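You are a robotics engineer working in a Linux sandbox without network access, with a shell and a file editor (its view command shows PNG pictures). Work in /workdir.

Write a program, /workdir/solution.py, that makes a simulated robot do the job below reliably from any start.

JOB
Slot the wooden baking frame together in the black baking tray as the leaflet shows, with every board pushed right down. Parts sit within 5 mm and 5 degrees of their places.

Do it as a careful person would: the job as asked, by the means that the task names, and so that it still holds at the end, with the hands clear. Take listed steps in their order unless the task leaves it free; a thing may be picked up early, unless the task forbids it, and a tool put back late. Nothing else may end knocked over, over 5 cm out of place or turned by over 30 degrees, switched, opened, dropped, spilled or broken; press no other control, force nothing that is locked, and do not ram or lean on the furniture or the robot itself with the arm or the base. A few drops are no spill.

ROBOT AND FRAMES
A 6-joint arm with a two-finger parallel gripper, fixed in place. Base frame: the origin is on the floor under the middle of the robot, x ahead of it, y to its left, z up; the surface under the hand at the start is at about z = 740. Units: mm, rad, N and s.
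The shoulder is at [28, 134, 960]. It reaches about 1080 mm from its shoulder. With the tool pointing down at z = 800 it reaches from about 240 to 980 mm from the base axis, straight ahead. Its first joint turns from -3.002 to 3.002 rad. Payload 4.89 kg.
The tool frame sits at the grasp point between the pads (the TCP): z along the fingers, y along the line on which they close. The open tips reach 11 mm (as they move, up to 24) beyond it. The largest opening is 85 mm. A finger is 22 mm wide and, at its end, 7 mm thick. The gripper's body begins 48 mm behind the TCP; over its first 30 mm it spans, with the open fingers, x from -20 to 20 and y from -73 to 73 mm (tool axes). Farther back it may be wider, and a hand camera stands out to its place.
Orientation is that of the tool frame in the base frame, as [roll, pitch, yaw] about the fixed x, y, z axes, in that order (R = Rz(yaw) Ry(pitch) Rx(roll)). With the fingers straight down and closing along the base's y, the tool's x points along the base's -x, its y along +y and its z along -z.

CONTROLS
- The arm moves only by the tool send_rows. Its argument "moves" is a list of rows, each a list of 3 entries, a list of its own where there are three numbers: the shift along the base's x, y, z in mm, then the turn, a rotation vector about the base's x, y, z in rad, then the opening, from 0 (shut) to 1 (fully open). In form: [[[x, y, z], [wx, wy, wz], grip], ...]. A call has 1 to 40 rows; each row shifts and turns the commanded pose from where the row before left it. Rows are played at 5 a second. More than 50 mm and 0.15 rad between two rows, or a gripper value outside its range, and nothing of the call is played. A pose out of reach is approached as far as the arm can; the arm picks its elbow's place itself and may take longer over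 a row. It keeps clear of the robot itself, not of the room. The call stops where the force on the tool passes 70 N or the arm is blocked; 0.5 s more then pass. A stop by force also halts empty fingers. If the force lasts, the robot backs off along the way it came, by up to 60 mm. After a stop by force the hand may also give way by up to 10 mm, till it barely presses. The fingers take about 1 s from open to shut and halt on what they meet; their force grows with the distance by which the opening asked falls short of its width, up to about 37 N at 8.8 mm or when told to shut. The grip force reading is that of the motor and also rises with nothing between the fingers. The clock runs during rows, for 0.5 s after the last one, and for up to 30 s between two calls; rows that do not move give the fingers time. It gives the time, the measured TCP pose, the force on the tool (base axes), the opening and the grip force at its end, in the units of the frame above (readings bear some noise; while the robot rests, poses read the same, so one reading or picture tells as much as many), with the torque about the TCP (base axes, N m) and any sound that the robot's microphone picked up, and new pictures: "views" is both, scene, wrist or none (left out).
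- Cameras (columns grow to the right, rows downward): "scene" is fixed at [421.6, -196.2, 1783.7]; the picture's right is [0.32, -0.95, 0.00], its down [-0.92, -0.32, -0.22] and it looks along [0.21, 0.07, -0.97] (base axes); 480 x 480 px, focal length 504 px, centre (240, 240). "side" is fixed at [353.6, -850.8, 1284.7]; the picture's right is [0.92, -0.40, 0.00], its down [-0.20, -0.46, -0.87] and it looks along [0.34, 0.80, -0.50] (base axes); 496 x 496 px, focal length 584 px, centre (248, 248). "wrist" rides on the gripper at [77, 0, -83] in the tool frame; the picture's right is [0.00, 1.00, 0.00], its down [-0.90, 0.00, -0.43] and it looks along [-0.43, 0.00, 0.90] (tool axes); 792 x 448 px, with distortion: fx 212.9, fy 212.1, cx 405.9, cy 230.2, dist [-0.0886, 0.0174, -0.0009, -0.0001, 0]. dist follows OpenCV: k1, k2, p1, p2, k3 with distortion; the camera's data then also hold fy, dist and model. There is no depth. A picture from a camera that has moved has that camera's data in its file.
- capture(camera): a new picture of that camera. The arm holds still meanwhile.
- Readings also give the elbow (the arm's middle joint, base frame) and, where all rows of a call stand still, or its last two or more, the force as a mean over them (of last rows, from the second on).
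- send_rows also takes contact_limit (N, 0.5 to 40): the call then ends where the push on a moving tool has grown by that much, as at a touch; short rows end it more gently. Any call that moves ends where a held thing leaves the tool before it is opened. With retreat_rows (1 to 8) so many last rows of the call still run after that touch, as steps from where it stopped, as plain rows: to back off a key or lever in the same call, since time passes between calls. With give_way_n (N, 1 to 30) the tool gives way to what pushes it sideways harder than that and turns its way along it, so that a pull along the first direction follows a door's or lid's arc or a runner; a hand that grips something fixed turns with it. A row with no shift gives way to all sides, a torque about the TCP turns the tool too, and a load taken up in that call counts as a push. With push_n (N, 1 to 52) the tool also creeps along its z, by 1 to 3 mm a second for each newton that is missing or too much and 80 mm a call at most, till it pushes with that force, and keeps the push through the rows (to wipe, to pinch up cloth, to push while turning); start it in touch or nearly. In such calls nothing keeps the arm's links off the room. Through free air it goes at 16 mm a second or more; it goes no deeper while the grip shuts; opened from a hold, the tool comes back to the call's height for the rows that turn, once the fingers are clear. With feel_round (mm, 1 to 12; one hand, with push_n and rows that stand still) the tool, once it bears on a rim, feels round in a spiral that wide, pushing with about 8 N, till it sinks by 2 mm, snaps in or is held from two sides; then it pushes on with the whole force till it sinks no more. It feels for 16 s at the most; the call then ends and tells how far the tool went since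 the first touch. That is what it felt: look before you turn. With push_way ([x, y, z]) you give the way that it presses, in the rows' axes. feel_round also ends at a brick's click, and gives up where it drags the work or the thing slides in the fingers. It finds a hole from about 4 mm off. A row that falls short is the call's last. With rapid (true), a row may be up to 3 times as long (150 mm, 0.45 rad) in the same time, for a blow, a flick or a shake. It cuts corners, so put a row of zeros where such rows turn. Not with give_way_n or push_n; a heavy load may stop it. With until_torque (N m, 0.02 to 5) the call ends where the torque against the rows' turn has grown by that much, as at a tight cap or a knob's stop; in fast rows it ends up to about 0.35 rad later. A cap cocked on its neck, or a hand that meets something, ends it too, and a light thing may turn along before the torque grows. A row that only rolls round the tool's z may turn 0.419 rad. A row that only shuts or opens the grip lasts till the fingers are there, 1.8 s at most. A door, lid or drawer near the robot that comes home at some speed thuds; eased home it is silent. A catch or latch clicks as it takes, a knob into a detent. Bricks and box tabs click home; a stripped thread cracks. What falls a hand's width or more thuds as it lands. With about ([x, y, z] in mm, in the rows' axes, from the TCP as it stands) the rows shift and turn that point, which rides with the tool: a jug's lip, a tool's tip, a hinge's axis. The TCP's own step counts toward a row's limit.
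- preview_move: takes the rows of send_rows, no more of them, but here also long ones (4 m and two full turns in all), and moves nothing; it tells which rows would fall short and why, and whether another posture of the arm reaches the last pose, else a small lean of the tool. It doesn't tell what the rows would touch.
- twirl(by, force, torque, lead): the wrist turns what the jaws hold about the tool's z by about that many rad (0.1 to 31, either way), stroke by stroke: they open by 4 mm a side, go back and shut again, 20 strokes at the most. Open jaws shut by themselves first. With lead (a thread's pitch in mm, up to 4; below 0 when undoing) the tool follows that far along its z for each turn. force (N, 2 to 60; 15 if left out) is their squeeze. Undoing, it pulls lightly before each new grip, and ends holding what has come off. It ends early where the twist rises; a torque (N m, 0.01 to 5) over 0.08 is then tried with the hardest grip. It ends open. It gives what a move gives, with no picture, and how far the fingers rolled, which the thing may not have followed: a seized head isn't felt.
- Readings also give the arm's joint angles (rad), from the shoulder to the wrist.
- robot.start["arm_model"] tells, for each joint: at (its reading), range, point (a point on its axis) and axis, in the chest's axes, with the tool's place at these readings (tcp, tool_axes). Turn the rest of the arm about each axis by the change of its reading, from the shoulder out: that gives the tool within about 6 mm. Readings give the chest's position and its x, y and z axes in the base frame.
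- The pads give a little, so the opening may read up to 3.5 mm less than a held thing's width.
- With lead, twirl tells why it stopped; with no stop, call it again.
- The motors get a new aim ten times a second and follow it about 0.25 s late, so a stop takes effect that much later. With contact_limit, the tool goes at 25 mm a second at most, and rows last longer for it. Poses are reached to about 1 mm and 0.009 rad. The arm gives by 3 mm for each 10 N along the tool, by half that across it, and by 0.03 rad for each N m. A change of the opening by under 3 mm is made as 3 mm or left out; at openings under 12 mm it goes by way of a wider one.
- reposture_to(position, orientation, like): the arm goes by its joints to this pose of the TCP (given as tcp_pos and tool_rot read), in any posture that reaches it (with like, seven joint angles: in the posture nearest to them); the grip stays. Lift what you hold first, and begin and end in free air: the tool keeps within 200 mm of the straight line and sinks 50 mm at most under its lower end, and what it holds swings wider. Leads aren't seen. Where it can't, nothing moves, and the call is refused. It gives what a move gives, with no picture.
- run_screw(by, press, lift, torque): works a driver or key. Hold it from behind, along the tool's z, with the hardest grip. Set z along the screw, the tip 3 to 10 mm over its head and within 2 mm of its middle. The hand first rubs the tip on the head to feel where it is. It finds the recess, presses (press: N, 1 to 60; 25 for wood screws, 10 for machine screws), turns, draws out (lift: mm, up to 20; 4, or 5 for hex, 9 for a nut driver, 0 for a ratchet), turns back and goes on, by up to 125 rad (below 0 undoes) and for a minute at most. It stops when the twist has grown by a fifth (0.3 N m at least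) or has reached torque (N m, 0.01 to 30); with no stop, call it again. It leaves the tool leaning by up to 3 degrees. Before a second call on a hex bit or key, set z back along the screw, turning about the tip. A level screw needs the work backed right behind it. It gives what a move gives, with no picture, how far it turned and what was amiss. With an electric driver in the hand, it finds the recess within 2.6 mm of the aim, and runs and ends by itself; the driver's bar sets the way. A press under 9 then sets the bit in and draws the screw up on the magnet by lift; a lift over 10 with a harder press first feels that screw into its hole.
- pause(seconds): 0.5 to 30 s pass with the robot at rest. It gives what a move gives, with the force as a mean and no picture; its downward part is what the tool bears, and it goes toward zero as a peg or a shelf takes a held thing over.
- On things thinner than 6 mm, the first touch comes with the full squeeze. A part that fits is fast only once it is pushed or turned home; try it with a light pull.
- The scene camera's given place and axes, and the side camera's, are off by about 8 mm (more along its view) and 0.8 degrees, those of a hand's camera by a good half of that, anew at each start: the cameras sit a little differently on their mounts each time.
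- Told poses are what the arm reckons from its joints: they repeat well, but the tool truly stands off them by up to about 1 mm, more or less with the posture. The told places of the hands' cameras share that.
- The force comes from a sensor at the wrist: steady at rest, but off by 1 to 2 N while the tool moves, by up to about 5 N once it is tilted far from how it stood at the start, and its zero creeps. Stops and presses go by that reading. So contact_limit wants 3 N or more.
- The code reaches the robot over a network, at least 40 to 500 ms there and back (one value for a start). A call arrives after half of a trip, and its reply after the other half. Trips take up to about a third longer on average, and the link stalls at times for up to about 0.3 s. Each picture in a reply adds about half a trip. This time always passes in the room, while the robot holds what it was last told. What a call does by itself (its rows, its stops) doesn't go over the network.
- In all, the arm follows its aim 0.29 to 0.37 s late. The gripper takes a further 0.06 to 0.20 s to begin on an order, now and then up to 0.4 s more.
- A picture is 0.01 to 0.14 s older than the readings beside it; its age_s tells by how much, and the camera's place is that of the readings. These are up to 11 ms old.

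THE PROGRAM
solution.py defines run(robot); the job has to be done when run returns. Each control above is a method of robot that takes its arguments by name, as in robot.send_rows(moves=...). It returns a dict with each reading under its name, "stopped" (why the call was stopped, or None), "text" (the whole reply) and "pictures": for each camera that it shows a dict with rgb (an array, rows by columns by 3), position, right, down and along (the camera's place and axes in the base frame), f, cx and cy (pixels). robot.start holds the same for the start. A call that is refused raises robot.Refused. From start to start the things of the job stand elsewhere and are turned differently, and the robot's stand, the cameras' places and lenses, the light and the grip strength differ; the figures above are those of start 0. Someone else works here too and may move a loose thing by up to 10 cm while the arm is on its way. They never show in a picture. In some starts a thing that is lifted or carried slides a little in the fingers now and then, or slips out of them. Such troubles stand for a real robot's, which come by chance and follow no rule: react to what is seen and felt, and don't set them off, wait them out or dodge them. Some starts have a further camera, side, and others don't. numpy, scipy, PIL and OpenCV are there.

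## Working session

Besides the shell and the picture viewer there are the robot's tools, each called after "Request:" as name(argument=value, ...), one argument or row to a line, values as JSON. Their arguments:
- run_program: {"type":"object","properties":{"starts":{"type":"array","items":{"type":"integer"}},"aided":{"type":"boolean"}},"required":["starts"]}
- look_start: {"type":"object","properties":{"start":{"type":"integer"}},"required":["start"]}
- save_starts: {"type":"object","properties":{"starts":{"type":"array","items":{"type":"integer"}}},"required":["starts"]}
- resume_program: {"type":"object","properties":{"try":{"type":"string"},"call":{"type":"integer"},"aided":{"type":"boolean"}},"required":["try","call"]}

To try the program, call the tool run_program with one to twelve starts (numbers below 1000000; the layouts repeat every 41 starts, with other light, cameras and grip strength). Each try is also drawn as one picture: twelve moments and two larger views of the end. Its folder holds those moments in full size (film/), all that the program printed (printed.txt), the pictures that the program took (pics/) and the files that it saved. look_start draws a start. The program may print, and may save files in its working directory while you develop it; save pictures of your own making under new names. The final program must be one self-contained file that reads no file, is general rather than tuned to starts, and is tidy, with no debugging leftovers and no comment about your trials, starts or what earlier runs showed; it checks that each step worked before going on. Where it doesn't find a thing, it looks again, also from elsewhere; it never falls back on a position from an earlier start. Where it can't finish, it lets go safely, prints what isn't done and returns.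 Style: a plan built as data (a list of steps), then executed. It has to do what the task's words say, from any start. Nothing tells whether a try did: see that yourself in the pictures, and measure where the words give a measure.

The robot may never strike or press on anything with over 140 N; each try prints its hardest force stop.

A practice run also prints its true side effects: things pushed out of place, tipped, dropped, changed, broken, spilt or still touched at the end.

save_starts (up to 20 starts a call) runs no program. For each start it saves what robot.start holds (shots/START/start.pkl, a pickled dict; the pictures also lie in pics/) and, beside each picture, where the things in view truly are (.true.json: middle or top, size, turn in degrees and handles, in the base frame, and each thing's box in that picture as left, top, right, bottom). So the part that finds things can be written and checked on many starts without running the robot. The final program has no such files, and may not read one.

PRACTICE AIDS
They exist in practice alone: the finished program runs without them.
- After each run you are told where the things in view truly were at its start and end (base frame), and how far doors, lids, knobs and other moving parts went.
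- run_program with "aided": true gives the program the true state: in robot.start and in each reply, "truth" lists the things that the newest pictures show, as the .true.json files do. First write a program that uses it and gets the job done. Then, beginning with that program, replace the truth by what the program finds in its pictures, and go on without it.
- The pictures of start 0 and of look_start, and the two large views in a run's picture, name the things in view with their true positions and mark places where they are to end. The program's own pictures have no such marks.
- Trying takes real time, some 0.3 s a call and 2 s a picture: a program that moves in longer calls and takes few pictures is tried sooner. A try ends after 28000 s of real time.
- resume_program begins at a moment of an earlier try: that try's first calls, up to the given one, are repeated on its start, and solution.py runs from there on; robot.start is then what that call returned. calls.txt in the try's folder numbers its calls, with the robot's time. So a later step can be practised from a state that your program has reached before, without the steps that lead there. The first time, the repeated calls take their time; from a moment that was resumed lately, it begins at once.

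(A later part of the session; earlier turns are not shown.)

```bash
cd /workdir; ls; ls dev; wc -l dev/part1*.py dev/part2_job.py; cat dev/build.sh; cat dev/skew.py
```

```text
dev
pics
runs
shots
solution.py
start0
b2.py
blind.py
build.sh
bundle.py
col.py
core.py
drop.py
ev.py
exp_head.py
final_v032.py
fitgeo.py
geo.py
h6.pkl
h6a.pkl
held.pkl
held_set.py
layouts.py
lg
loose.pkl
loose_set.py
measure.py
mover.py
o.png
part1_v015.bak
part1_v018.bak
part1_v023.bak
part1_v029.bak
part1_v031.bak
part1_vision.py
part2_job.py
part2_v015.bak
part2_v018.bak
part2_v023.bak
part2_v029.bak
part2_v031.bak
probe.py
rec.py
rs
sheet.py
sheet_scene_0.png
sheet_scene_12.png
sheet_scene_24.png
sheet_scene_36.png
sheet_side_0.png
sheet_side_12.png
sheet_side_24.png
sheet_side_36.png
shim.py
skew.py
sm
t.png
t.py
t2.png
t_2.py
t_c2.py
t_c3.py
t_cal.py
t_cover.py
t_edge.py
t_h2.py
t_h3.py
t_h4.py
t_h5.py
t_h6.py
t_held.py
t_jam.py
t_len.py
t_loose.py
t_nb.py
t_patch.py
t_riv.py
t_scene.py
t_tr.py
t_y.py
test_survey.py
truth.txt
  559 dev/part1_vision.py
  814 dev/part2_job.py
 1373 total
#!/bin/bash
cd /workdir; cat dev/part1_vision.py dev/part2_job.py > dev/core.py
if [ "$1" = final ]; then cp dev/core.py solution.py; else cat dev/core.py $1 dev/shim.py > solution.py; fi
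python3 -c "import solution"


# practice only: aim the cross boards badly
_pd0 = Job.put_down
def _pd(job, place):
    global NUDGES
    k = len(job.frame)
    NUDGES = ((0, 0, 2.4, -2.6, 2.4, -4.5)[k], 2.0, -2.0)
    _pd0(job, place)
Job.put_down = _pd
```

```bash
cd /workdir; cat dev/part2_job.py
```

```text
# --------------------------------------------------------------------- arm

FULL_OPENING, OPEN = 85.0, 38.0
PINCHED = 17.0                     # a wider hold is on a board's end tooth, not on its faces
HOVER = 41.0                       # from a grip back to where the open tips clear the board
SEATED_Z = TRAY_FLOOR + HEIGHT / 2
TRAVEL_Z = 895.0                   # a carried board clears the standing ones
HIGH_Z = 1150.0                    # the hand camera sees most of the table
GRASP_REACH, LOOK_REACH = 905.0, 890.0    # from the first joint's axis, fingers down
CAMERA_OUT, WRIST_BACK = 77.0, 242.0
FINGER_HALF = 11.0
THIN_TIP = 7.0                     # so far from its end a finger is thin enough for a slot
TIPPING_LEAN = np.radians(30)
PARK = level(300, 250, 1030) @ DOWN


class Mishap(Exception):
    """A step went wrong in a way that another try may mend."""


class Arm:
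    def __init__(self, robot):
        self.robot = robot
        self.read(robot.start)
        self.aim, self.opening = self.pose, min(self.width, FULL_OPENING)
        self.axis = (np.array(robot.start["chest position"]) + robot.start["arm_model"]["point"][0])[:2]

    def read(self, reply):
        self.pose = pose(reply["tcp_pos"], Rotation.from_euler("xyz", reply["tool_rot"]).as_rotvec())
        self.width = reply["width"]

    def radius(self, frame):
        return np.linalg.norm(frame[:2, 3] - self.axis)

    def within(self, frame, reach):
        """The frame, drawn in towards the arm if it is farther out than reach."""
        inward = unit(self.axis - frame[:2, 3]) * max(0.0, self.radius(frame) - reach)
        return pose((*inward, 0)) @ frame

    def play(self, rows, **options):
        """Send rows of (shift, turn); gives why they were stopped, if they were."""
        moves = [[list(map(float, shift)), list(map(float, turn)), self.opening / FULL_OPENING]
                 for shift, turn in rows]
        for first in range(0, len(moves), 40):
            try:
                reply = self.robot.send_rows(moves=moves[first:first + 40], **options)
            except self.robot.Refused as refusal:
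                self.aim = self.pose
                raise Mishap(f"a move was refused ({refusal})") from refusal
            self.read(reply)
            if reply["stopped"]:
                self.aim = self.pose
                return reply["stopped"]
        return None

    def move(self, *path, step=40.0, rest=1, **options):
        """Go through the poses in straight lines, at most step mm a row."""
        rows = []
        for goal in path:
            shift, turn = goal[:3, 3] - self.aim[:3, 3], turn_of(goal @ inv(self.aim))
            count = int(np.ceil(max(np.linalg.norm(shift) / step, np.linalg.norm(turn) / 0.14) - 1e-3))
            shares = [0.5, *[1.0] * (count - 1), 0.5] if count > 2 else [1.0] * count
            rows += [(shift * share / sum(shares), turn * share / sum(shares)) for share in shares]
            self.aim = goal
        stopped = self.play(rows + [(np.zeros(3), np.zeros(3))] * rest, **options)
        if np.linalg.norm(self.pose[:3, 3] - self.aim[:3, 3]) > 15:
            self.aim = self.pose
        return stopped

    def trim(self, goal):
        """Take out what is left of the error after a move to the goal."""
        for _ in range(3):
            shift, turn = goal[:3, 3] - self.pose[:3, 3], turn_of(goal @ inv(self.pose))
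            if np.linalg.norm(shift) > 10:
                raise Mishap("the arm does not get to its place")
            shift = np.where(np.abs(shift) > 0.6, shift, 0)
            turn = np.where(np.abs(turn) > 0.005, turn, 0)
            if not shift.any() and not turn.any():
                break
            self.play([(shift, turn), (np.zeros(3), np.zeros(3))])
        self.aim = goal

    def wiggle(self, way):
        """Push on lightly along the fingers, shifting a little to either side."""
        sides = (0, 0, 1, 1, -1, -1, -1, -1, 1, 1, 0, 0, 0, 0)
        self.play([(0.6 * side * way, np.zeros(3)) for side in sides], push_n=12)
        self.aim = self.pose

    def grip(self, opening):
        self.opening = opening
        self.move(rest=4)

    def view(self, mount):
        picture = self.robot.capture(camera="wrist")["pictures"]["wrist"]
        return View(picture, mount, self.pose, self.width)


def backed(tool, by):
    return tool @ pose((0, 0, -by))


def tips(opening):
    """How far the finger tips reach beyond the TCP."""
    return np.sqrt(57.2 ** 2 - (opening / 2 - 5) ** 2) - 33


def hand(opening):
    """Points all over the hand and its camera, in the tool frame."""
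    finger = [(11, 7, 0), (11, 16, 8), (11, 18, 22), (20, 25, 34), (20, 35, 45), (20, 35, 58)]
    points = [(i * x, side * (opening / 2 + j * y), tips(opening) - back) for x, y, back in finger
              for i in (-1, -0.5, 0, 0.5, 1) for j in (0, 0.5, 1) for side in (-1, 1)]
    points += grid((0, 0, -64), (20, 70, 16), (10, 10, 16)).tolist()
    return np.array(points + grid((70, 0, -65), (30, 30, 0), (10, 10, 1)).tolist())


def clearance(tool, opening, things):
    """How far the hand stays from the things while it comes in to the tool pose."""
    points = np.vstack([apply(backed(tool, by), hand(opening)) for by in (0, HOVER / 2, HOVER)])
    return min(((np.abs(apply(inv(thing.pose), points)) - thing.shape.half).max(1).min() for thing in things),
               default=np.inf)


@dataclass(frozen=True, eq=False)
class Pinch:
    """A way to take a lying board from its +y side."""
    tool: np.ndarray               # in the board's frame
    width: float
    opening: float

    def turned(self):
        return Pinch(self.tool @ level(0, 0, 0, np.pi), self.width, self.opening)


def tooth_pinch(shape, end, lean):
    """On the tooth between one end and the outer slot, leaning towards the board's top edge and the camera."""
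    up = 1 if shape is LONG else -1
    tooth = shape.half[0] - (END_X if shape is LONG else RAIL_Y) - THICK_SLOT / 2
    sin, cos = np.sin(lean), np.cos(lean)
    depth = min(2 * shape.half[1] - 1.5 - FINGER_HALF * abs(sin), THIN_TIP * (1 - 0.85 * abs(sin)))
    from_root = (FINGER_HALF + 3 + depth * max(0.0, -up * sin)) / cos
    at_tips = np.eye(4)
    at_tips[:3, :3] = np.column_stack([(0, -sin, cos), (-1, 0, 0), (0, -cos, -sin)])
    at_tips[:3, 3] = end * (shape.half[0] - tooth / 2), shape.half[1] - depth, up * from_root
    return Pinch(backed(at_tips, tips(tooth)), tooth, tooth + 8)


def span_pinch(shape):
    """Across the board's middle, from its top edge to its bottom edge."""
    at_tips = pose((0, shape.half[1] - min(2 * shape.half[1] - 2, 10), 0), (np.pi / 2, 0, 0))
    return Pinch(backed(at_tips, tips(HEIGHT)), HEIGHT, HEIGHT + 14)


@dataclass
class Room:
    """What is known about the table round the parts."""
    near: float                    # the least x of the parts
    left: float                    # their greatest y
    edge: float                    # the y beyond which other furniture may stand


def face_up(board):
    """The pose of a fallen board, taken so that its +y side is the upper one."""
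    return board.pose if board.pose[2, 1] > 0 else board.pose @ level(0, 0, 0, np.pi)


def bare_patch(view, board, axis, room, far, tipping):
    """The best place in the view to lay the board (and to tip it up), as its pose and the end to take.

    That is where it lies, if that will do. The leaflet stands beyond x = far; axis is the arm's first joint.
    """
    shape, length = board.shape, board.shape.half[0]
    cells = grid((room.near + 150, room.left - 100, TABLE), (520, 680, 0), (4, 4, 1))
    x, y, _ = cells.T.reshape(3, 261, -1)
    itself = np.array([[-shape.half - 16, shape.half + 16]])
    shown = 1.0 - hidden_by(itself, board.pose, view.camera[:3, 3], view.beyond(cells)).reshape(x.shape)

    def from_above(image):
        """The map over the cells; under the board it is taken to be as round about it."""
        seen = sample(image, view.project(cells).reshape(*x.shape, 2)) * shown
        guessed = cv2.GaussianBlur(seen, (0, 0), 6) / cv2.GaussianBlur(shown + 1e-6, (0, 0), 6)
        return np.maximum(seen + (1 - shown) * guessed, (x > far) & (y < room.left))

    rough, wooden = from_above(view.maps["rough"]), from_above(view.maps["wood"])
    taken = np.where((x < room.near - 16) | (y > room.left + 40), wooden, from_above(1 - view.maps["bare"]))

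    def cheapest(spots, yaw, end):
        def share(image, points):
            return sample(image, (points[None, :, 1::-1] + spots[:, None, 1::-1] - cells[0, 1::-1]) / 4).mean(1)

        def radius(point):
            return np.linalg.norm(spots[:, :2] + point[:2] - axis, axis=1)

        flat, pinch = level(0, 0, 0, yaw) @ resting(shape, TABLE, np.pi / 2), tooth_pinch(shape, end, TIPPING_LEAN)
        tool = level(0, 0, 0, yaw) @ pinch.tool
        wrist = backed(tool, WRIST_BACK)[:3, 3]
        outward = (spots[:, :2] + wrist[:2] - axis) @ tool[:2, 2] / radius(wrist)
        bed = apply(flat, grid((0, 0, 0), (0.6 * length, 0, 40), (8, 1, 8)))
        margin = apply(flat, grid((0, 0, 0), (length + 16, 0, 48), (8, 1, 8)))
        close = apply(flat, grid((end * (length - 10), 0, -10), (56, 0, 96), (8, 1, 8)))
        wide = apply(flat, grid((end * (length - 10), 0, -60), (80, 0, 224), (16, 1, 16)))
        coming = apply(backed(flat @ pinch.tool, HOVER), hand(pinch.opening))
        spare = room.edge - spots[:, 1] - max(coming[:, 1].max(), margin[:, 1].max(), wrist[1] + 60)
        cost = 20 * (share(rough, bed) + share(taken, margin)) + share(rough, margin) + radius(wrist) / 5000
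        if tipping:
            cost += (20 * share(wooden, wide) + 3 * share(taken, close) + 0.3 * share(taken, wide)
                     + 0.2 * np.abs(outward + 0.15) + np.maximum(20 - spare, 0) / 100)
        cost[(spots[:, 0] + bed[:, 0].min() < room.near - 16) | (spare < -10) | (radius(np.zeros(2)) > 880)
             | (radius(wrist) > 870 - 100 * np.maximum(-outward, 0)) | (radius(tool[:3, 3]) > 880)
             | ((outward > 0.3) & (spots[:, 0] + wrist[0] > room.near - 60))] = np.inf
        return cost.min(), pose(spots[cost.argmin()]) @ flat, end

    searches = [(grid((room.near + 180, room.left - 100, 0), (160, 320, 0), (16, 16, 1)),
                 np.arange(0, 2 * np.pi, np.pi / 12))]
    if abs(board.pose[2, 1]) > 0.998 and abs(board.pose[2, 3] - TABLE - shape.half[1]) < 2:
        searches.insert(0, (board.pose[None, :3, 3] * [1, 1, 0], [yaw_of(face_up(board))]))
    for spots, yaws in searches:
        cost, flat, end = min((cheapest(spots, yaw, end) for yaw in yaws for end in (-1, 1)), key=lambda way: way[0])
        if cost < 1.5:
            return flat, end
    raise Mishap("there is no bare patch of table")


# --------------------------------------------------------------------- job

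@dataclass(frozen=True)
class Place:
    """Where a board belongs, from the tray's middle."""
    shape: Shape
    x: float
    y: float

    def on(self, tray_pose):
        yaw = 0 if self.shape is LONG else np.pi / 2
        return at_height(tray_pose @ level(self.x, self.y, 0, yaw), SEATED_Z)


TRAY_REST = resting(TRAY, TABLE)
FAR_OFF = (16, 12, 8, 6, 4, 2.5, 2, 1.5)    # reaches for the fit of a thing whose place is known roughly
SEEN = 0.35                        # the least score of a board in the frame that counts as seen
LOOKALIKES = {LONG: (LONG,), END: (END, DIVIDER), DIVIDER: (END, DIVIDER)}
OUTLOOKS = [(620, 0, -1.5), (560, -250, 1.5)]
CALIBRATION_VIEWS = [(0, 50, 900, -1.7), (-60, -50, 980, -0.6), (-10, 0, 860, 0.5), (-30, -50, 900, 1.7)]
NUDGES = (0.0, 2.0, -2.0)          # along the tray, for one try after another at a board that sticks
INSPECTION_VIEWS = [(-25, 0, 900), (-10, 60, 880), (-10, -60, 880)]


class Job:
    def __init__(self, robot):
        self.robot, self.arm = robot, Arm(robot)
        self.mount = np.eye(4)
        self.scene_error = np.zeros(3)
        self.tray = None
        self.tray_lost = True
        self.room = Room(0.0, np.inf, np.inf)
        self.loose = []            # boards still to be put in, as last seen; the freshest first
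        self.frame = {}            # place -> board in the tray
        self.held = None           # board in the hand, with its pose in the tool frame
        self.held_width = 0.0
        self.drawn = np.zeros(3)   # how far the stand has been drawn from its place
        self.jams = 0              # how often the next board has stuck
        self.doubts = 0            # how often a look has failed since it was picked up
        self.bad_grips = []        # tool poses at which the fingers got no hold

    # ---- getting about

    def far(self):
        """The x beyond which the leaflet may stand."""
        return self.tray.pose[0, 3] + np.abs(self.tray.pose[0, :3]) @ TRAY.half + 30 if self.tray else 800.0

    def drawn_back(self, frame, margin):
        """The frame, moved so far that what lies within the margin keeps off the leaflet and over the table."""
        limits = max(520.0, self.far() - margin), self.room.edge - 30 - margin
        return pose((*np.minimum(0, limits - frame[:2, 3]), 0)) @ frame

    def go(self, goal):
        """Travel above everything to the goal."""
        arm = self.arm
        z = max(TRAVEL_Z, min(goal[2, 3], arm.aim[2, 3]))
        start = at_height(arm.aim, max(arm.aim[2, 3], z))
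        end = at_height(goal, max(goal[2, 3], z))
        path = [start, end, goal]
        turn = yaw_of(end @ DOWN) - yaw_of(start @ DOWN)
        if apart(start, end) > 120 or abs(turn) > 0.3:
            swing = self.held.shape.half[0] + np.linalg.norm(self.held.pose[:2, 3]) if self.held else 40
            a, b = self.drawn_back(start, swing), self.drawn_back(end, swing)
            half_way = level(*(a[:3, 3] + b[:3, 3]) / 2, yaw_of(start @ DOWN) + turn / 2) @ DOWN
            path[1:1] = [a, half_way, b]
        stopped = arm.move(*path, step=32.0 if self.held else 45.0)
        if self.held:
            self.check_hold()
        if stopped:
            raise Mishap(f"the arm was stopped on its way ({stopped})")

    def handy(self, frame):
        """The frame or its half turn, whichever suits the wrist better."""
        yaw = np.clip(yaw_of(self.arm.aim @ DOWN), -0.3, 0.3)
        return facing(frame, yaw)

    def look_down(self, frame, z):
        """A picture with the hand camera over the frame's origin."""
        tool = self.drawn_back(at_height(upright(frame) @ pose((CAMERA_OUT, 0, 0)), z), 0) @ DOWN
        self.go(self.arm.within(tool, LOOK_REACH - 0.3 * max(0, z - 900)))
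        return self.arm.view(self.mount)

    # ---- finding things

    def overviews(self):
        """Pictures of the whole table, one after the other: from the fixed camera, then from the raised hand."""
        self.go(PARK)
        view = View(self.robot.capture(camera="scene")["pictures"]["scene"])
        view.camera = pose(self.scene_error) @ view.camera
        yield view
        for x, y, yaw in OUTLOOKS:
            yield self.look_down(level(x, y, 0, yaw), HIGH_Z)
< truncated lines 317-486 >
...nding board by the middle of its top, after a last look from close by."""
        board.pose = self.handy(board.pose)
        self.arm.opening = OPEN
        self.go(backed(board.pose @ inv(HOLD), HOVER))
        view = self.arm.view(self.mount)
        others = [thing for thing in (*self.frame.values(), *self.loose) if thing is not board and thing.score]
        seen = Thing(board.shape, board.pose, SEATED)
        fit([view], [seen], others)
        if not fit_lengthwise(view, seen, others, 20) or seen.score < 0.5:
            self.bad_grips.append(board.pose @ inv(HOLD))
            raise Mishap(f"the {board.shape.name} is not under the hand")
        board.pose = seen.pose
        self.close_on(board, board.pose @ inv(HOLD), 2 * board.shape.half[1])

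    def lift(self, board, in_hand, by=25):
        self.loose.remove(board)
        self.held, self.doubts = Thing(board.shape, in_hand), 0
        self.arm.move(lifted(self.arm.aim, by), step=10.0, rest=0)
        self.check_hold()

    def check_hold(self):
        if abs(self.arm.width - self.held_width) > 4:
            name = self.held.shape.name
            self.let_go(FALLEN)
            raise Mishap(f"the {name} has slipped out of the fingers")

    def lower(self, z):
        """Bring the held board down till it touches, with the TCP at about the height z."""
        arm = self.arm
        if not arm.move(at_height(arm.aim, min(z + 6, arm.aim[2, 3])), step=5.0, contact_limit=6):
            arm.move(at_height(arm.aim, z - 3), step=1.5, contact_limit=4)
        self.check_hold()

    def let_go(self, slack):
        """Open the fingers, draw them back and note where the board was left."""
        board = Thing(self.held.shape, self.arm.pose @ self.held.pose, slack)
        self.loose.insert(0, board)
        self.held = None
        self.arm.grip(self.held_width + 8 if self.held_width > PINCHED else OPEN)
        self.arm.move(backed(self.arm.aim, HOVER), step=10.0)
        return board

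    def set_down(self):
        """Leave the held board on whatever is under it."""
        self.lower(TABLE + tips(0) + 5)
        self.let_go(FALLEN)

    def set_aside(self):
        """Stand the held board on a bare patch of the table."""
        flat, _ = self.free_patch(Thing(self.held.shape, pose()))
        tool = self.handy(at_height(upright(flat), TABLE + HEIGHT / 2)) @ inv(self.held.pose)
        self.go(lifted(tool, 40))
        self.lower(tool[2, 3])
        self.let_go(STANDING)

    # ---- boards that have fallen over

    def lay_flat(self, board, flat):
        """Take a fallen board in the way that leaves most room, and lay it down at flat."""
        arm, shape = self.arm, board.shape
        board.pose = face_up(board)
        others = [thing for thing in (self.tray, *self.frame.values(), *self.loose) if thing is not board]
        ground = board.pose[2, 3] - np.abs(board.pose[2, :3]) @ shape.half

        def merit(pinch):
            tool = board.pose @ pinch.tool
            gap = clearance(tool, pinch.opening, [thing for thing in others if thing.pose[2, 3] > ground])
            overreach = sum(max(0.0, arm.radius(backed(at, WRIST_BACK)) - GRASP_REACH + 15)
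                            + max(0.0, apply(backed(at, HOVER), hand(pinch.opening))[:, 1].max() - self.room.edge)
                            for at in (tool, flat @ pinch.tool))
            return (min(gap, 12) + 10 * min(gap - 2, 0) - overreach
                    - 20 * (1 + tool[2, 2]) - 6 * abs(pinch.tool[2, 2])
                    + 5 * min(apply(tool, hand(pinch.opening))[:, 2].min() - ground, 0)
                    + (pinch.width == HEIGHT) * (16 if shape is LONG else 2) - 8 * self.tried(tool)
                    - 10 * max(0.0, abs(yaw_of(tool @ DOWN)) - 1.8))

        pinches = [tooth_pinch(shape, end, lean) for end in (-1, 1) for lean in np.radians(range(-45, 46, 15))]
        pinches.append(span_pinch(shape))
        pinch = max(pinches + [pinch.turned() for pinch in pinches], key=merit)
        self.take_by(pinch, board, 25)
        self.go(lifted(flat @ pinch.tool, 40))
        self.lower((flat @ pinch.tool)[2, 3] + 3)
        return self.let_go(FALLEN)

    def take_by(self, pinch, board, rise):
        tool = board.pose @ pinch.tool
        self.arm.opening = pinch.opening
        self.go(lifted(backed(tool, HOVER), 30))
        self.close_on(board, tool, pinch.width)
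        self.lift(board, inv(pinch.tool), rise)

    def stand_up(self, board):
        """Move a fallen board to a bare patch, take it with a leaning hand and tip it onto its edge."""
        arm, shape = self.arm, board.shape
        flat, end = self.free_patch(board)
        if apart(flat, board.pose) > 1e-3:
            board = self.lay_flat(board, flat)
        seen = Thing(shape, flat, (30, 0.02, 30, 1e-4, 0.3, 1e-4))
        view = self.look_down(self.handy(flat @ pose(turn=(-np.pi / 2, 0, 0)) @ level(0, 0, 0, np.pi / 2)), 900)
        fit([view], [seen], reaches=FAR_OFF)
        if seen.score < 0.6:
            raise Mishap(f"the {shape.name} does not lie where it was put")
        board.pose = seen.pose
        pinch = tooth_pinch(shape, end, TIPPING_LEAN)
        self.take_by(pinch, board, 5)
        foot = at_height(upright(board.pose), 0)
        arm.move(*(foot @ resting(shape, TABLE + 6, roll) @ pinch.tool for roll in np.radians(range(75, -1, -15))))
        self.check_hold()
        self.lower((foot @ resting(shape, TABLE) @ pinch.tool)[2, 3] + 1)
        self.let_go(STANDING)

    # ---- fetching boards from their stands

    def mates(self, board):
        """The boards that stand in one stand with this one, itself included if it is in the stand."""
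        return [thing for thing in self.loose if thing.score and apart(thing.pose, board.pose) < 220
                and abs(apply(inv(board.pose), thing.pose[:3, 3])[0]) < 50
                and abs(thing.pose[2, 3] - STAND_TOP - HEIGHT / 2) < 3.5]

    def draw_in(self, far):
        """Bring a board into reach by drawing its stand along with the nearest board in it."""
        arm, mates = self.arm, self.mates(far)
        handle = min([far, *mates], key=lambda thing: arm.radius(thing.pose))
        normal = far.pose[:3, 1] * np.sign(far.pose[:2, 1] @ (arm.axis - far.pose[:2, 3]))
        ways = [way for way in range(200) if arm.radius(pose(way * normal) @ far.pose) < GRASP_REACH - 3]
        if not ways or arm.radius(handle.pose) > GRASP_REACH:
            raise Mishap(f"the {far.shape.name} is out of reach")
        self.grasp(handle)
        shift = self.slide((ways[0] + 2) * normal)
        arm.grip(OPEN)
        self.drawn += shift
        for thing in mates:
            thing.pose = pose(shift) @ thing.pose

    def slide(self, shift):
        start = self.arm.pose[:3, 3]
        self.arm.move(pose(shift * [1, 1, 0]) @ self.arm.aim, step=5.0, contact_limit=8)
        return (self.arm.pose[:3, 3] - start) * [1, 1, 0]

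    def fetch(self, shape):
        self.arm.opening = OPEN
        board = self.find(shape)
        if board.pose[2, 2] < 0.8:
            self.stand_up(board)
            self.arm.opening = OPEN
            board = self.find(shape)
            if board.pose[2, 2] < 0.8:
                raise Mishap(f"the {shape.name} does not stand")
        if self.arm.radius(board.pose) > GRASP_REACH:
            self.draw_in(board)
        self.grasp(board)
        if self.drawn.any() and self.mates(board) == [board]:
            self.slide(-self.drawn)
            self.drawn = np.zeros(3)
        self.lift(board, HOLD)

    # ---- building the frame

    def seat(self, place):
        """Where the board has to go, given the long boards that stand already."""
        rails = [(p, thing) for p, thing in self.frame.items() if p.shape is LONG and p != place]
        if not rails:
            return place.on(self.tray.pose)
        yaw = yaw_of(self.tray.pose)
        if place.shape is LONG:
            other, rail = rails[0]
            middle = apply(facing(rail.pose, yaw), np.array([0, place.y - other.y, 0]))
            return level(*middle[:2], SEATED_Z, yaw_of(rail.pose))
        a, b = (apply(facing(rail.pose, yaw), np.array([place.x, 0, 0])) for _, rail in rails)
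        return level(*(a + b)[:2] / 2, SEATED_Z, np.arctan2(*(b - a)[1::-1]))

    def put_down(self, place):
        """Line the held board up over its place, push it right down and let go."""
        arm, slotted = self.arm, place.shape is not LONG
        seat = self.handy(self.seat(place))
        back = 0 if slotted else -35
        self.go(at_height(seat @ pose((back, 0, 0)), TRAVEL_Z) @ DOWN)
        view = arm.view(self.mount)
        self.measure_frame(view, [self.measure_held(view)])
        if any(board.score < SEEN for other, board in self.frame.items() if other.shape is LONG):
            self.doubts += 1
            raise Mishap("a long board is not where it was put")
        nudge = NUDGES[self.jams % len(NUDGES)] * self.tray.pose[:3, 0]
        seat = pose(nudge) @ facing(self.seat(place), yaw_of(seat))
        clear = HEIGHT + 8 if slotted else 20
        above = lifted(seat @ inv(self.held.pose), clear)
        arm.move(at_height(above, max(above[2, 3], TRAVEL_Z - 10)), above, step=20.0)
        self.check_hold()
        self.measure_held(arm.view(self.mount))
        tool = seat @ inv(self.held.pose)
        above = lifted(tool, clear)
        arm.move(above)
        arm.trim(above)
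        if self.push_home(tool, slotted) > 4.5 and not slotted:
            arm.move(at_height(arm.aim, above[2, 3]), step=6.0)
            self.stuck()
        arm.grip(OPEN)
        self.held = None
        if slotted and not -5 < (proud := self.press()) < 1.5:
            board = Thing(place.shape, lifted(seat, proud), FALLEN)
            self.loose.insert(0, board)
            self.grasp(board)
            self.lift(board, HOLD)
            self.stuck()
        self.frame[place], self.jams = Thing(place.shape, seat, SEATED), 0

    def stuck(self):
        self.jams += 1
        raise Mishap(f"the {self.held.shape.name} does not go right down")

    def push_home(self, tool, slotted):
        """Push the held board down, gently at first; gives how far the hand stays above the tool pose."""
        arm = self.arm

        def short():
            self.check_hold()
            return arm.pose[2, 3] - tool[2, 3]

        if arm.move(lifted(tool, 5), step=4.0, contact_limit=6):
            arm.move(lifted(tool, 5), step=3.0, contact_limit=14)
        if slotted and short() >= 12:
            arm.wiggle(tool[:3, 1])
        if short() < 12:
            arm.move(lifted(tool, -8), step=1.5, contact_limit=10)
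        return short()

    def press(self):
        """Press on the board just let go with the shut finger tips; gives how far it then stands proud.

        A board that sticks in the slots must be free to right itself: held askew, it would lift the frame.
        """
        arm = self.arm
        clear, on_top = lifted(arm.aim, HOVER + 10), SEATED_Z + HEIGHT / 2 + tips(0)
        arm.move(clear, step=15.0)
        arm.grip(0)
        arm.move(at_height(clear, on_top - 10), step=2.0, contact_limit=20)
        proud = arm.pose[2, 3] - on_top
        arm.move(clear, step=15.0, rest=0)
        arm.opening = OPEN
        return proud

    def sits(self, view, place):
        """Whether the view shows the board in its place and right down."""
        board = self.frame[place]
        goal = place.on(self.tray.pose) if place.shape is LONG else self.seat(place)
        off = inv(goal) @ facing(board.pose, yaw_of(goal))
        return (board.score > SEEN and cover(view, board) > 0.85 and (np.abs(off[:3, 3]) < (8, 3.2, 2)).all()
                and np.linalg.norm(turn_of(off)) < np.radians(3))

    def inspect(self):
        """Look at the boards that are not locked in by others; one that is amiss counts as loose again."""
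        amiss = [place for place in self.frame if place.shape is not LONG] or list(self.frame)
        for x, y, z in INSPECTION_VIEWS:
            across = self.handy(self.tray.pose @ level(0, 0, 0, np.pi / 2))
            view = self.look_down(across @ pose((x, y, 0)), z)
            self.measure_frame(view)
            amiss = [place for place in amiss if not self.sits(view, place)]
            if not amiss:
                return
        self.loose[:0] = [Thing(place.shape, self.frame.pop(place).pose, FALLEN) for place in amiss]
        raise Mishap(f"the {amiss[0].shape.name} does not sit in its place")

    def put_in(self, place):
        if self.held and self.held_width > PINCHED:
            self.set_down()
        if self.tray_lost:
            self.find_things()
        if self.held and (self.jams >= len(NUDGES) or self.doubts > 1):
            self.jams = 0
            self.set_aside()
            self.inspect()
        if place not in self.frame:
            if not self.held:
                self.fetch(place.shape)
            self.put_down(place)
        self.inspect()

    def leave(self):
        self.go(at_height(self.arm.aim, 950))

    def give_up(self):
        """Put down what is in the hand, on a bare patch if that can be done, and take the hand away."""
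        for way in (self.set_aside, self.set_down):
            with suppress(Mishap):
                if self.held:
                    way()
        with suppress(Mishap):
            self.leave()


# -------------------------------------------------------------------- plan

@dataclass(frozen=True)
class Step:
    words: str
    action: Callable
    places: tuple = ()


PLAN = [
    Step("find the parts", Job.find_things),
    Step("measure the tray", Job.calibrate),
    Step("stand the first long board in the tray", Job.put_in, (Place(LONG, 0, RAIL_Y),)),
    Step("stand the second long board in the tray", Job.put_in, (Place(LONG, 0, -RAIL_Y),)),
    Step("slot in the first end board", Job.put_in, (Place(END, END_X, 0),)),
    Step("slot in the second end board", Job.put_in, (Place(END, -END_X, 0),)),
    Step("slot in the first divider", Job.put_in, (Place(DIVIDER, DIVIDER_X, 0),)),
    Step("slot in the second divider", Job.put_in, (Place(DIVIDER, -DIVIDER_X, 0),)),
    Step("take the hand away", Job.leave),
]
TRIES = 14


def run(robot):
    """Take the steps in order; a step is due again if its board has come out of the frame."""
    job, done, failures = Job(robot), set(), Counter()
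    while due := [step for step in PLAN if step not in done or not job.frame.keys() >= set(step.places)]:
        step = due[0]
        try:
            step.action(job, *step.places)
            done.add(step)
        except Mishap as mishap:
            print(f"{step.words}: {mishap}")
            failures[step] += 1
            if failures[step] == TRIES:
                job.give_up()
                print("Not done:", "; ".join(step.words for step in due))
                return
    print("The frame stands in the tray, with every board right down.")
```

```bash
cd /workdir; sed -n 315,490p dev/part2_job.py
```

```text
        for x, y, yaw in OUTLOOKS:
            yield self.look_down(level(x, y, 0, yaw), HIGH_Z)

    def find_things(self):
        """Find the tray, and the boards round it."""
        for view in self.overviews():
            trays = survey(view, TRAY, TRAY_REST, 1)
            if trays and trays[0].score > 0.4:
                break
        else:
            raise Mishap("the tray is not to be seen")
        before = (self.tray or trays[0]).pose
        self.tray, self.tray_lost = Thing(TRAY, facing(trays[0].pose, yaw_of(before)), ON_TABLE), False
        for board in self.frame.values():
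            board.pose = self.tray.pose @ inv(before) @ board.pose
        self.note_boards(view)

    def note_boards(self, view):
        """Note what look like loose boards in an overview."""
        self.loose = []
        for roll, slack in ((0, STANDING), (np.pi / 2, FALLEN)):
            for shape in (LONG, END):
                known = [self.tray, *self.frame.values(), *self.loose]
                left = 2 * len(LOOKALIKES[shape]) - sum(thing.shape in LOOKALIKES[shape] for thing in known)
                found = survey(view, shape, resting(shape, STAND_TOP, roll), left + 1, known) if left > 0 else []
                self.loose += [Thing(shape, thing.pose, slack) for thing in found
                               if thing.score > (0.35 if roll else 0.8)]

    def lose_tray(self, why):
        self.tray_lost = True
        raise Mishap(why)

    def calibrate(self):
        """Measure the tray from four sides, and with it how the hand camera sits on its mount."""
        if self.tray_lost:
            self.find_things()
        tray, views, spots = self.tray, [], []
        rough = tray.pose[:3, 3]
        for dx, dy, z, yaw in CALIBRATION_VIEWS:
            x, y = tray.pose[:2, 3]
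            views.append(self.look_down(level(x + dx, y + dy, 0, yaw), z))
            seen = sight_tray(views[-1], tray.pose)
            if seen is None:
                self.lose_tray("the hand camera does not find the tray")
            tray.pose = seen
            spots.append(seen[:2, 3])
        tray.pose = level(*np.mean(spots, axis=0), 0, yaw_of(tray.pose)) @ TRAY_REST
        fit(views, [tray], calibrate=True, reaches=FAR_OFF)
        if tray.score < 0.7:
            self.lose_tray("the views of the tray do not agree")
        self.mount = inv(views[0].told) @ views[0].camera
        error = tray.pose[:3, 3] - rough
        if np.linalg.norm(error) < 50:
            self.scene_error += error
            for thing in self.loose:
                thing.pose = pose(error) @ thing.pose
        outlines = np.vstack([apply(thing.pose, thing.shape.points) for thing in (tray, *self.loose)])
        self.room = Room(outlines[:, 0].min(), outlines[:, 1].max(), outlines[:, 1].max() + LONG.half[0])

    def find(self, shape):
        """Look for a loose board where such boards were last seen, and then all over the table."""
        for view in chain([None], self.overviews()):
            if view:
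                self.note_boards(view)
            for hint in [thing for thing in self.loose if thing.shape in LOOKALIKES[shape]]:
                board = self.find_near(hint, shape) if hint in self.loose else None
                if board:
                    return board
        raise Mishap(f"no {shape.name} is to be found")

    def find_near(self, hint, shape):
        """Measure the boards round the hint, and choose the one of that shape to take next, if any."""
        kinds, others = LOOKALIKES[shape], [self.tray, *self.frame.values()]
        group = [thing for thing in self.loose if thing.shape in kinds and apart(thing.pose, hint.pose) < 210]
        middle = np.mean([thing.pose[:2, 3] for thing in group], axis=0)
        broadside = np.pi / 2 if shape is LONG else 0.0    # or its ends would be out of the picture
        view = self.look_down(self.handy(level(*middle, 0, yaw_of(hint.pose) + broadside)), 960)
        lying = [thing for thing in group if thing.slack == FALLEN]
        known = [thing for thing in group if lying and thing.score and thing not in lying]
        seen = sight_again(view, known, others) or sight_standing(view, kinds, middle, others)
        doubted = [thing for thing in seen if self.tried(thing.pose @ inv(HOLD))]
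        seen = [thing for thing in seen if thing not in doubted]
        self.loose = seen + [thing for thing in self.loose if thing not in group
                             and all(apart(thing.pose, board.pose) > 30 for board in seen)]
        standing = [thing for thing in seen if thing.shape is shape]
        fallen = None
        if lying or not standing:
            fallen = self.find_fallen(view, shape, (lying or doubted or [hint])[0].pose[:2, 3])
        if not fallen:
            return max(standing, key=lambda thing: self.arm.radius(thing.pose), default=None)
        self.loose = [fallen, *(thing for thing in self.loose if not cuts(thing, fallen))]
        in_the_way = [thing for thing in standing if thing in self.loose and apart(thing.pose, fallen.pose) < 80
                      and clearance(thing.pose @ inv(HOLD), OPEN, [fallen]) > 2]
        return (in_the_way or [fallen])[0]

    def find_fallen(self, view, shape, middle):
        """If the view shows more wood near the middle than is known, look at that from two more places."""
        others = [*self.frame.values(), *(thing for thing in self.loose if thing.score)]
        guesses = maybe_fallen(view, shape, middle, others)
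        if not guesses:
            return None
        across = self.handy(upright(guesses[0].pose) @ level(0, 0, 0, np.pi / 2))
        views = [self.look_down(across @ pose((0, side, 0)), 900) for side in (-60, 60)]
        return sight_fallen([view, *views], guesses, others)

    def measure_frame(self, view, others=()):
        """Find the tray anew, and the boards in it: where they were, or gone along with the tray."""
        before, boards = self.tray, list(self.frame.values())
        tries = [Thing(TRAY, before.pose, ON_TABLE) for _ in range(2)]
        for tray, reaches in zip(tries, ((2.5, 2, 2), (6, 4, 2.5, 2) if before.score else FAR_OFF)):
            fit([view], [tray], [*boards, *others], reaches=reaches)
        tray = tries[bool(tries[1].score > tries[0].score + 0.05)]
        if tray.score < np.clip(before.score - 0.15, 0.6, 0.8):
            self.lose_tray("the tray is not where it was")
        self.tray = tray

        def refit(shift):
            moved = [Thing(board.shape, shift @ board.pose, SEATED) for board in boards]
            fit([view], moved, [tray, *others], reaches=(6, 4, 2.5, 2, 1.5))
            for seen, board in zip(moved, boards):
                if seen.score < SEEN:
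                    seen.pose = shift @ board.pose
            return moved

        if boards:
            shifts = [np.eye(4)] + [tray.pose @ inv(before.pose)] * bool(apart(tray.pose, before.pose) > 2)
            best = max(map(refit, shifts), key=lambda moved: sum(board.score for board in moved))
            self.frame = dict(zip(self.frame, best))

    def measure_held(self, view):
        """See how the board lies between the fingers."""
        thing = sight_held(view, self.held, list(self.frame.values()))
        if thing is None:
            self.doubts += 1
            raise Mishap(f"the hold on the {self.held.shape.name} is not clear")
        self.held.pose = inv(view.tool) @ thing.pose
        return thing

    def free_patch(self, board):
        """Where the board can lie on bare table, and the end at which the hand has room to tip it up."""
        room = self.room
        view = self.look_down(level(room.near, room.left - 50, 0), HIGH_Z)
        room.edge = left_edge(view, room.near + 130, room.left + 40)
        return bare_patch(view, board, self.arm.axis, room, self.far(), tipping=not self.held)

    # ---- taking boards and letting go

    def tried(self, tool):
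        """How often the fingers have failed to get a hold there."""
        return sum(np.linalg.norm(tool[:3, 3] - bad[:3, 3]) < 12
                   and (np.abs(np.diag(inv(tool) @ bad)) > 0.98).all() for bad in self.bad_grips)

    def close_on(self, board, tool, width):
        """Go in along the fingers from above the tool pose, and shut them on wood of that width."""
        arm, name = self.arm, board.shape.name
        self.bad_grips.append(tool)
        arm.move(backed(tool, HOVER), step=10.0, contact_limit=10)
        arm.trim(backed(tool, HOVER))
        arm.move(tool, step=5.0, contact_limit=6)
        if np.linalg.norm(arm.pose[:3, 3] - tool[:3, 3]) > 3.5:
            arm.move(backed(tool, HOVER), step=10.0)
            raise Mishap(f"the fingers met something above the {name}")
        opening = arm.opening
        arm.grip(0)
        if abs(arm.width - width) > 2.5:
            arm.grip(opening)
            arm.move(backed(tool, HOVER), step=10.0)
            raise Mishap(f"the fingers did not close on the {name}")
        self.held_width, self.bad_grips = arm.width, []

    def grasp(self, board):
        """Take a standing board by the middle of its top, after a last look from close by."""
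        board.pose = self.handy(board.pose)
        self.arm.opening = OPEN
        self.go(backed(board.pose @ inv(HOLD), HOVER))
        view = self.arm.view(self.mount)
```

```bash
cd /workdir; diff dev/part2_v031.bak dev/part2_job.py; cat dev/shim.py; cat dev/sm; cat dev/measure.py; ls runs | tail -20
```

```text
84a85,90
>     def wiggle(self, way):
>         """Push on lightly along the fingers, shifting a little to either side."""
>         sides = (0, 0, 1, 1, -1, -1, -1, -1, 1, 1, 0, 0, 0, 0)
>         self.play([(0.6 * side * way, np.zeros(3)) for side in sides], push_n=12)
>         self.aim = self.pose
> 
256,257c262,263
<         self.jams = 0              # how often the board in the hand has stuck
<         self.doubts = 0            # and how often a look has failed while it was there
---
>         self.jams = 0              # how often the next board has stuck
>         self.doubts = 0            # how often a look has failed since it was picked up
496c502
<         self.held, self.jams, self.doubts = Thing(board.shape, in_hand), 0, 0
---
>         self.held, self.doubts = Thing(board.shape, in_hand), 0
653c659
<         arm = self.arm
---
>         arm, slotted = self.arm, place.shape is not LONG
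655c661
<         back = -35 if place.shape is LONG else 0
---
>         back = 0 if slotted else -35
662c668
<         nudge = NUDGES[self.jams] * self.tray.pose[:3, 0]
---
>         nudge = NUDGES[self.jams % len(NUDGES)] * self.tray.pose[:3, 0]
664c670
<         clear = 20 if place.shape is LONG else HEIGHT + 8
---
>         clear = HEIGHT + 8 if slotted else 20
673,679c679
<         if arm.move(lifted(tool, 5), step=4.0, contact_limit=6):
<             arm.move(lifted(tool, 5), step=3.0, contact_limit=14)
<         if arm.pose[2, 3] - tool[2, 3] < 12:
<             arm.move(lifted(tool, -8), step=1.5, contact_limit=10)
<         self.check_hold()
<         if arm.pose[2, 3] - tool[2, 3] > (4.5 if place.shape is LONG else 8):
<             self.jams += 1
---
>         if self.push_home(tool, slotted) > 4.5 and not slotted:
681c681
<             raise Mishap(f"the {place.shape.name} does not go right down")
---
>             self.stuck()
683d682
<         self.frame[place] = Thing(place.shape, seat, SEATED)
684a684,725
>         if slotted and not -5 < (proud := self.press()) < 1.5:
>             board = Thing(place.shape, lifted(seat, proud), FALLEN)
>             self.loose.insert(0, board)
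>             self.grasp(board)
>             self.lift(board, HOLD)
>             self.stuck()
>         self.frame[place], self.jams = Thing(place.shape, seat, SEATED), 0
> 
>     def stuck(self):
>         self.jams += 1
>         raise Mishap(f"the {self.held.shape.name} does not go right down")
> 
>     def push_home(self, tool, slotted):
>         """Push the held board down, gently at first; gives how far the hand stays above the tool pose."""
>         arm = self.arm
> 
>         def short():
>             self.check_hold()
>             return arm.pose[2, 3] - tool[2, 3]
> 
>         if arm.move(lifted(tool, 5), step=4.0, contact_limit=6):
>             arm.move(lifted(tool, 5), step=3.0, contact_limit=14)
>         if slotted and short() >= 12:
>             arm.wiggle(tool[:3, 1])
>         if short() < 12:
>             arm.move(lifted(tool, -8), step=1.5, contact_limit=10)
>         return short()
> 
>     def press(self):
>         """Press on the board just let go with the shut finger tips; gives how far it then stands proud.
> 
>         A board that sticks in the slots must be free to right itself: held askew, it would lift the frame.
>         """
>         arm = self.arm
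>         clear, on_top = lifted(arm.aim, HOVER + 10), SEATED_Z + HEIGHT / 2 + tips(0)
>         arm.move(clear, step=15.0)
>         arm.grip(0)
>         arm.move(at_height(clear, on_top - 10), step=2.0, contact_limit=20)
>         proud = arm.pose[2, 3] - on_top
>         arm.move(clear, step=15.0, rest=0)
>         arm.opening = OPEN
>         return proud
712c753,754
<         if self.held and (self.jams == len(NUDGES) or self.doubts > 1):
---
>         if self.held and (self.jams >= len(NUDGES) or self.doubts > 1):
>             self.jams = 0


# ======================= practice shim (not part of the final program) =======================
import pickle as _pk, traceback as _tb, time as _time
_LOG = []; _REC = []; _STD = ('time','tcp_pos','tool_rot','ft_force','mean force','moment','width','finger_force','joint angles','elbow','chest position','chest axes',"joints allow a turn about the tool's z of")
def _log(*a): _LOG.append(' '.join(str(x) for x in a))
def _fmt(M):
    return '(%.1f %.1f %.1f y%.2f p%.2f r%.2f)' % (*M[:3, 3], np.degrees(wrap(yaw_of(M), np.pi)), np.degrees(np.arcsin(np.clip(M[2, 0], -1, 1))), np.degrees(np.arcsin(np.clip(M[2, 1], -1, 1))))
class _Robot:
    def __init__(s, r): s.r = r; s.start = r.start; s.Refused = r.Refused; s.n = 0; s.last = {}; _REC.append(('start', {}, r.start))
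    def __getattr__(s, name):
        def call(**kw):
            rep = getattr(s.r, name)(**kw); s.n += 1; _REC.append((name, kw, rep))
            if name == 'capture':
                _log(f'  #{s.n} capture', kw['camera'])
                if 'truth' in rep:
                    now = sorted((t['name'][:5], *t['centre'], t['yaw'], t['tilt']) for t in rep['truth'])
                    new = [t for t in now if t not in s.last]; s.last.update({t: 1 for t in new})
                    if new: _log('     TRUTH', ' '.join('%s(%d %d %d y%d t%d)' % t for t in new))
            elif 'tcp_pos' in rep:
                mv = kw.get('moves', [[[0]*3,[0]*3,0]]); d = np.sum([m[0] for m in mv], 0)
                extra = [l for l in rep['text'].split('\n') if l.split(':')[0] not in _STD]
                _log(f"  #{s.n} t{rep['time']:.0f} n{len(mv)} d{np.round(d,1).tolist()}", {k: v for k, v in kw.items() if k != 'moves'} or '', '->', rep['tcp_pos'], 'F', np.round(rep.get('mean force', rep['ft_force']),1).tolist(), 'w', rep['width'], ('STOP ' + rep['stopped'][8:75]) if rep['stopped'] else '', [e for e in extra if not e.startswith('stopped')] or '')
            else: _log(f'  #{s.n}', name, rep.get('text', '')[:200])
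            return rep
        return call
def _th(t): return t and '%s%s%.2f' % (t.shape.name[0], _fmt(t.pose), t.score)
def _wrap(name):
    f = getattr(Job, name, None)
    if f is None: return
    def g(job, *a, **k):
        if name in ('fetch', 'put_down', 'draw_in', 'calibrate', 'stand_up', 'lay_flat', 'take_by', 'set_aside', 'lower', 'true_up'): _log('==', name, [getattr(getattr(x, 'shape', x), 'name', '') for x in a])
        if name == 'take_by': _log('   pinch w%.0f' % a[0].width, (a[1].pose @ a[0].tool)[:3, 3].round(1), (a[1].pose @ a[0].tool)[:3, 2].round(2))
        r = f(job, *a, **k)
        if name == 'note_boards': _log('   found', _fmt(job.tray.pose), *[_th(t) for t in job.loose])
        if name == 'calibrate': _log('   mount', job.mount[:3, 3].round(2), np.degrees(turn_of(job.mount)).round(2), 'tray', _fmt(job.tray.pose), round(job.tray.score, 2), 'scene', job.scene_error.round())
        if name == 'grasp': _log('   grasped', _fmt(a[0].pose))
        if name == 'free_patch': _log('   patch', _fmt(r[0]), np.degrees(yaw_of(r[0])).round(), r[1])
        if name == 'measure_held' and job.held: _log('   held', _fmt(inv(HOLD) @ job.held.pose), r and round(r.score, 2))
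        if name == 'measure_frame': _log('   tray', _fmt(job.tray.pose), round(job.tray.score, 2), ' '.join('%s%s%.2f' % (p.shape.name[0], _fmt(inv(p.on(job.tray.pose)) @ facing(t.pose, yaw_of(p.on(job.tray.pose)))), t.score) for p, t in job.frame.items()))
        return r
    setattr(Job, name, g)
    for i, st in enumerate(PLAN):
        if st.action is f: PLAN[i] = Step(st.words, g, st.places)
for _n in ('note_boards', 'calibrate', 'grasp', 'measure_held', 'measure_frame', 'fetch', 'put_down', 'draw_in', 'stand_up', 'lay_flat', 'take_by', 'set_aside', 'lower', 'free_patch', 'true_up'): _wrap(_n)
def _spy(name):
    f = globals()[name]
    def g(*a, **k):
        t0 = _time.process_time(); r = f(*a, **k)
        _log('  ', name, '%.1fs' % (_time.process_time() - t0), *[_th(t) for t in (r if isinstance(r, list) else [r])][:5]); return r
    globals()[name] = g
for _n in ('sight_standing', 'sight_again', 'maybe_fallen', 'sight_fallen'): _spy(_n)
_run = run; _print = print
def print(*a): _log('PRINT', *a); _print(*a)
def run(robot):
    try: _run(_Robot(robot))
    except SystemError as e: print(e)
    except Exception: _log(_tb.format_exc()); print(_tb.format_exc()[-250:])
    finally:
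        if type(robot).__name__ != 'Replay':
            open('log.txt', 'w').write('\n'.join(_LOG) + '\n')
            for _, _, rep in _REC:
                for p in rep.get('pictures', {}).values():
                    if not isinstance(p['rgb'], bytes): p['rgb'] = cv2.imencode('.png', np.ascontiguousarray(p['rgb']))[1].tobytes()
            _pk.dump(_REC, open('rec.pkl', 'wb'))
#!/bin/bash
# sm run from-pattern nlines : story without moves
grep -v " n2 d" /workdir/runs/$1/log.txt | awk -v p="$2" '$0~p{on=1} on' | grep -v "capture\|sight_again 0.0s$\|== lower\|== take_by\|== fetch\|maybe_fallen" | grep -v "^  #.*w [0-9.]*  $" | sed "s/{'contact_limit': \([0-9]*\)}/cl\1/; s/the force on the tool changed.*//; s/dryin([^)]*) *//g; s/ [pr]-\?0\.[0-9]*//g; s/PRINT [^:]*:/!/" | cut -c1-${4:-150} | head -${3:-40}
import numpy as np,sys
# start: tray x y yaw; then long,end,div,long,end,div as x y z yaw
for line in sys.stdin:
    v=np.array(line.split(),float); s,t,B=int(v[0]),v[1:4],v[4:].reshape(6,4)
    a=np.radians(t[2]); R=np.array([[np.cos(a),np.sin(a)],[-np.sin(a),np.cos(a)]]); e=[];d=[];sg=[]
    for b,(px,py,yaw) in zip(B,[(0,60,0),(132,0,90),(44,0,90)]*2):
        p=R@(b[:2]-t[:2]); e.append(np.linalg.norm([*(np.abs(p)-(px,py)),b[2]-773])); d.append(abs((b[3]-t[2]-yaw+90)%180-90)); sg.append(np.sign(p@(px,py)))
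    print(s,'max %.1f mm, %.0f deg'%(max(e),max(d)),'both sides' if all(sg[i]==-sg[i+3] for i in range(3)) else 'WRONG')
032_start7007
032_start8008
032_start9009
033_start3003
033_start9009
034_start3003
035_start3003
036_start3003
037_start3003
038_start135
038_start136
038_start3003
039_start135
039_start137
039_start138
039_start3003
040_start135
040_start139
040_start140
040_start3003
```

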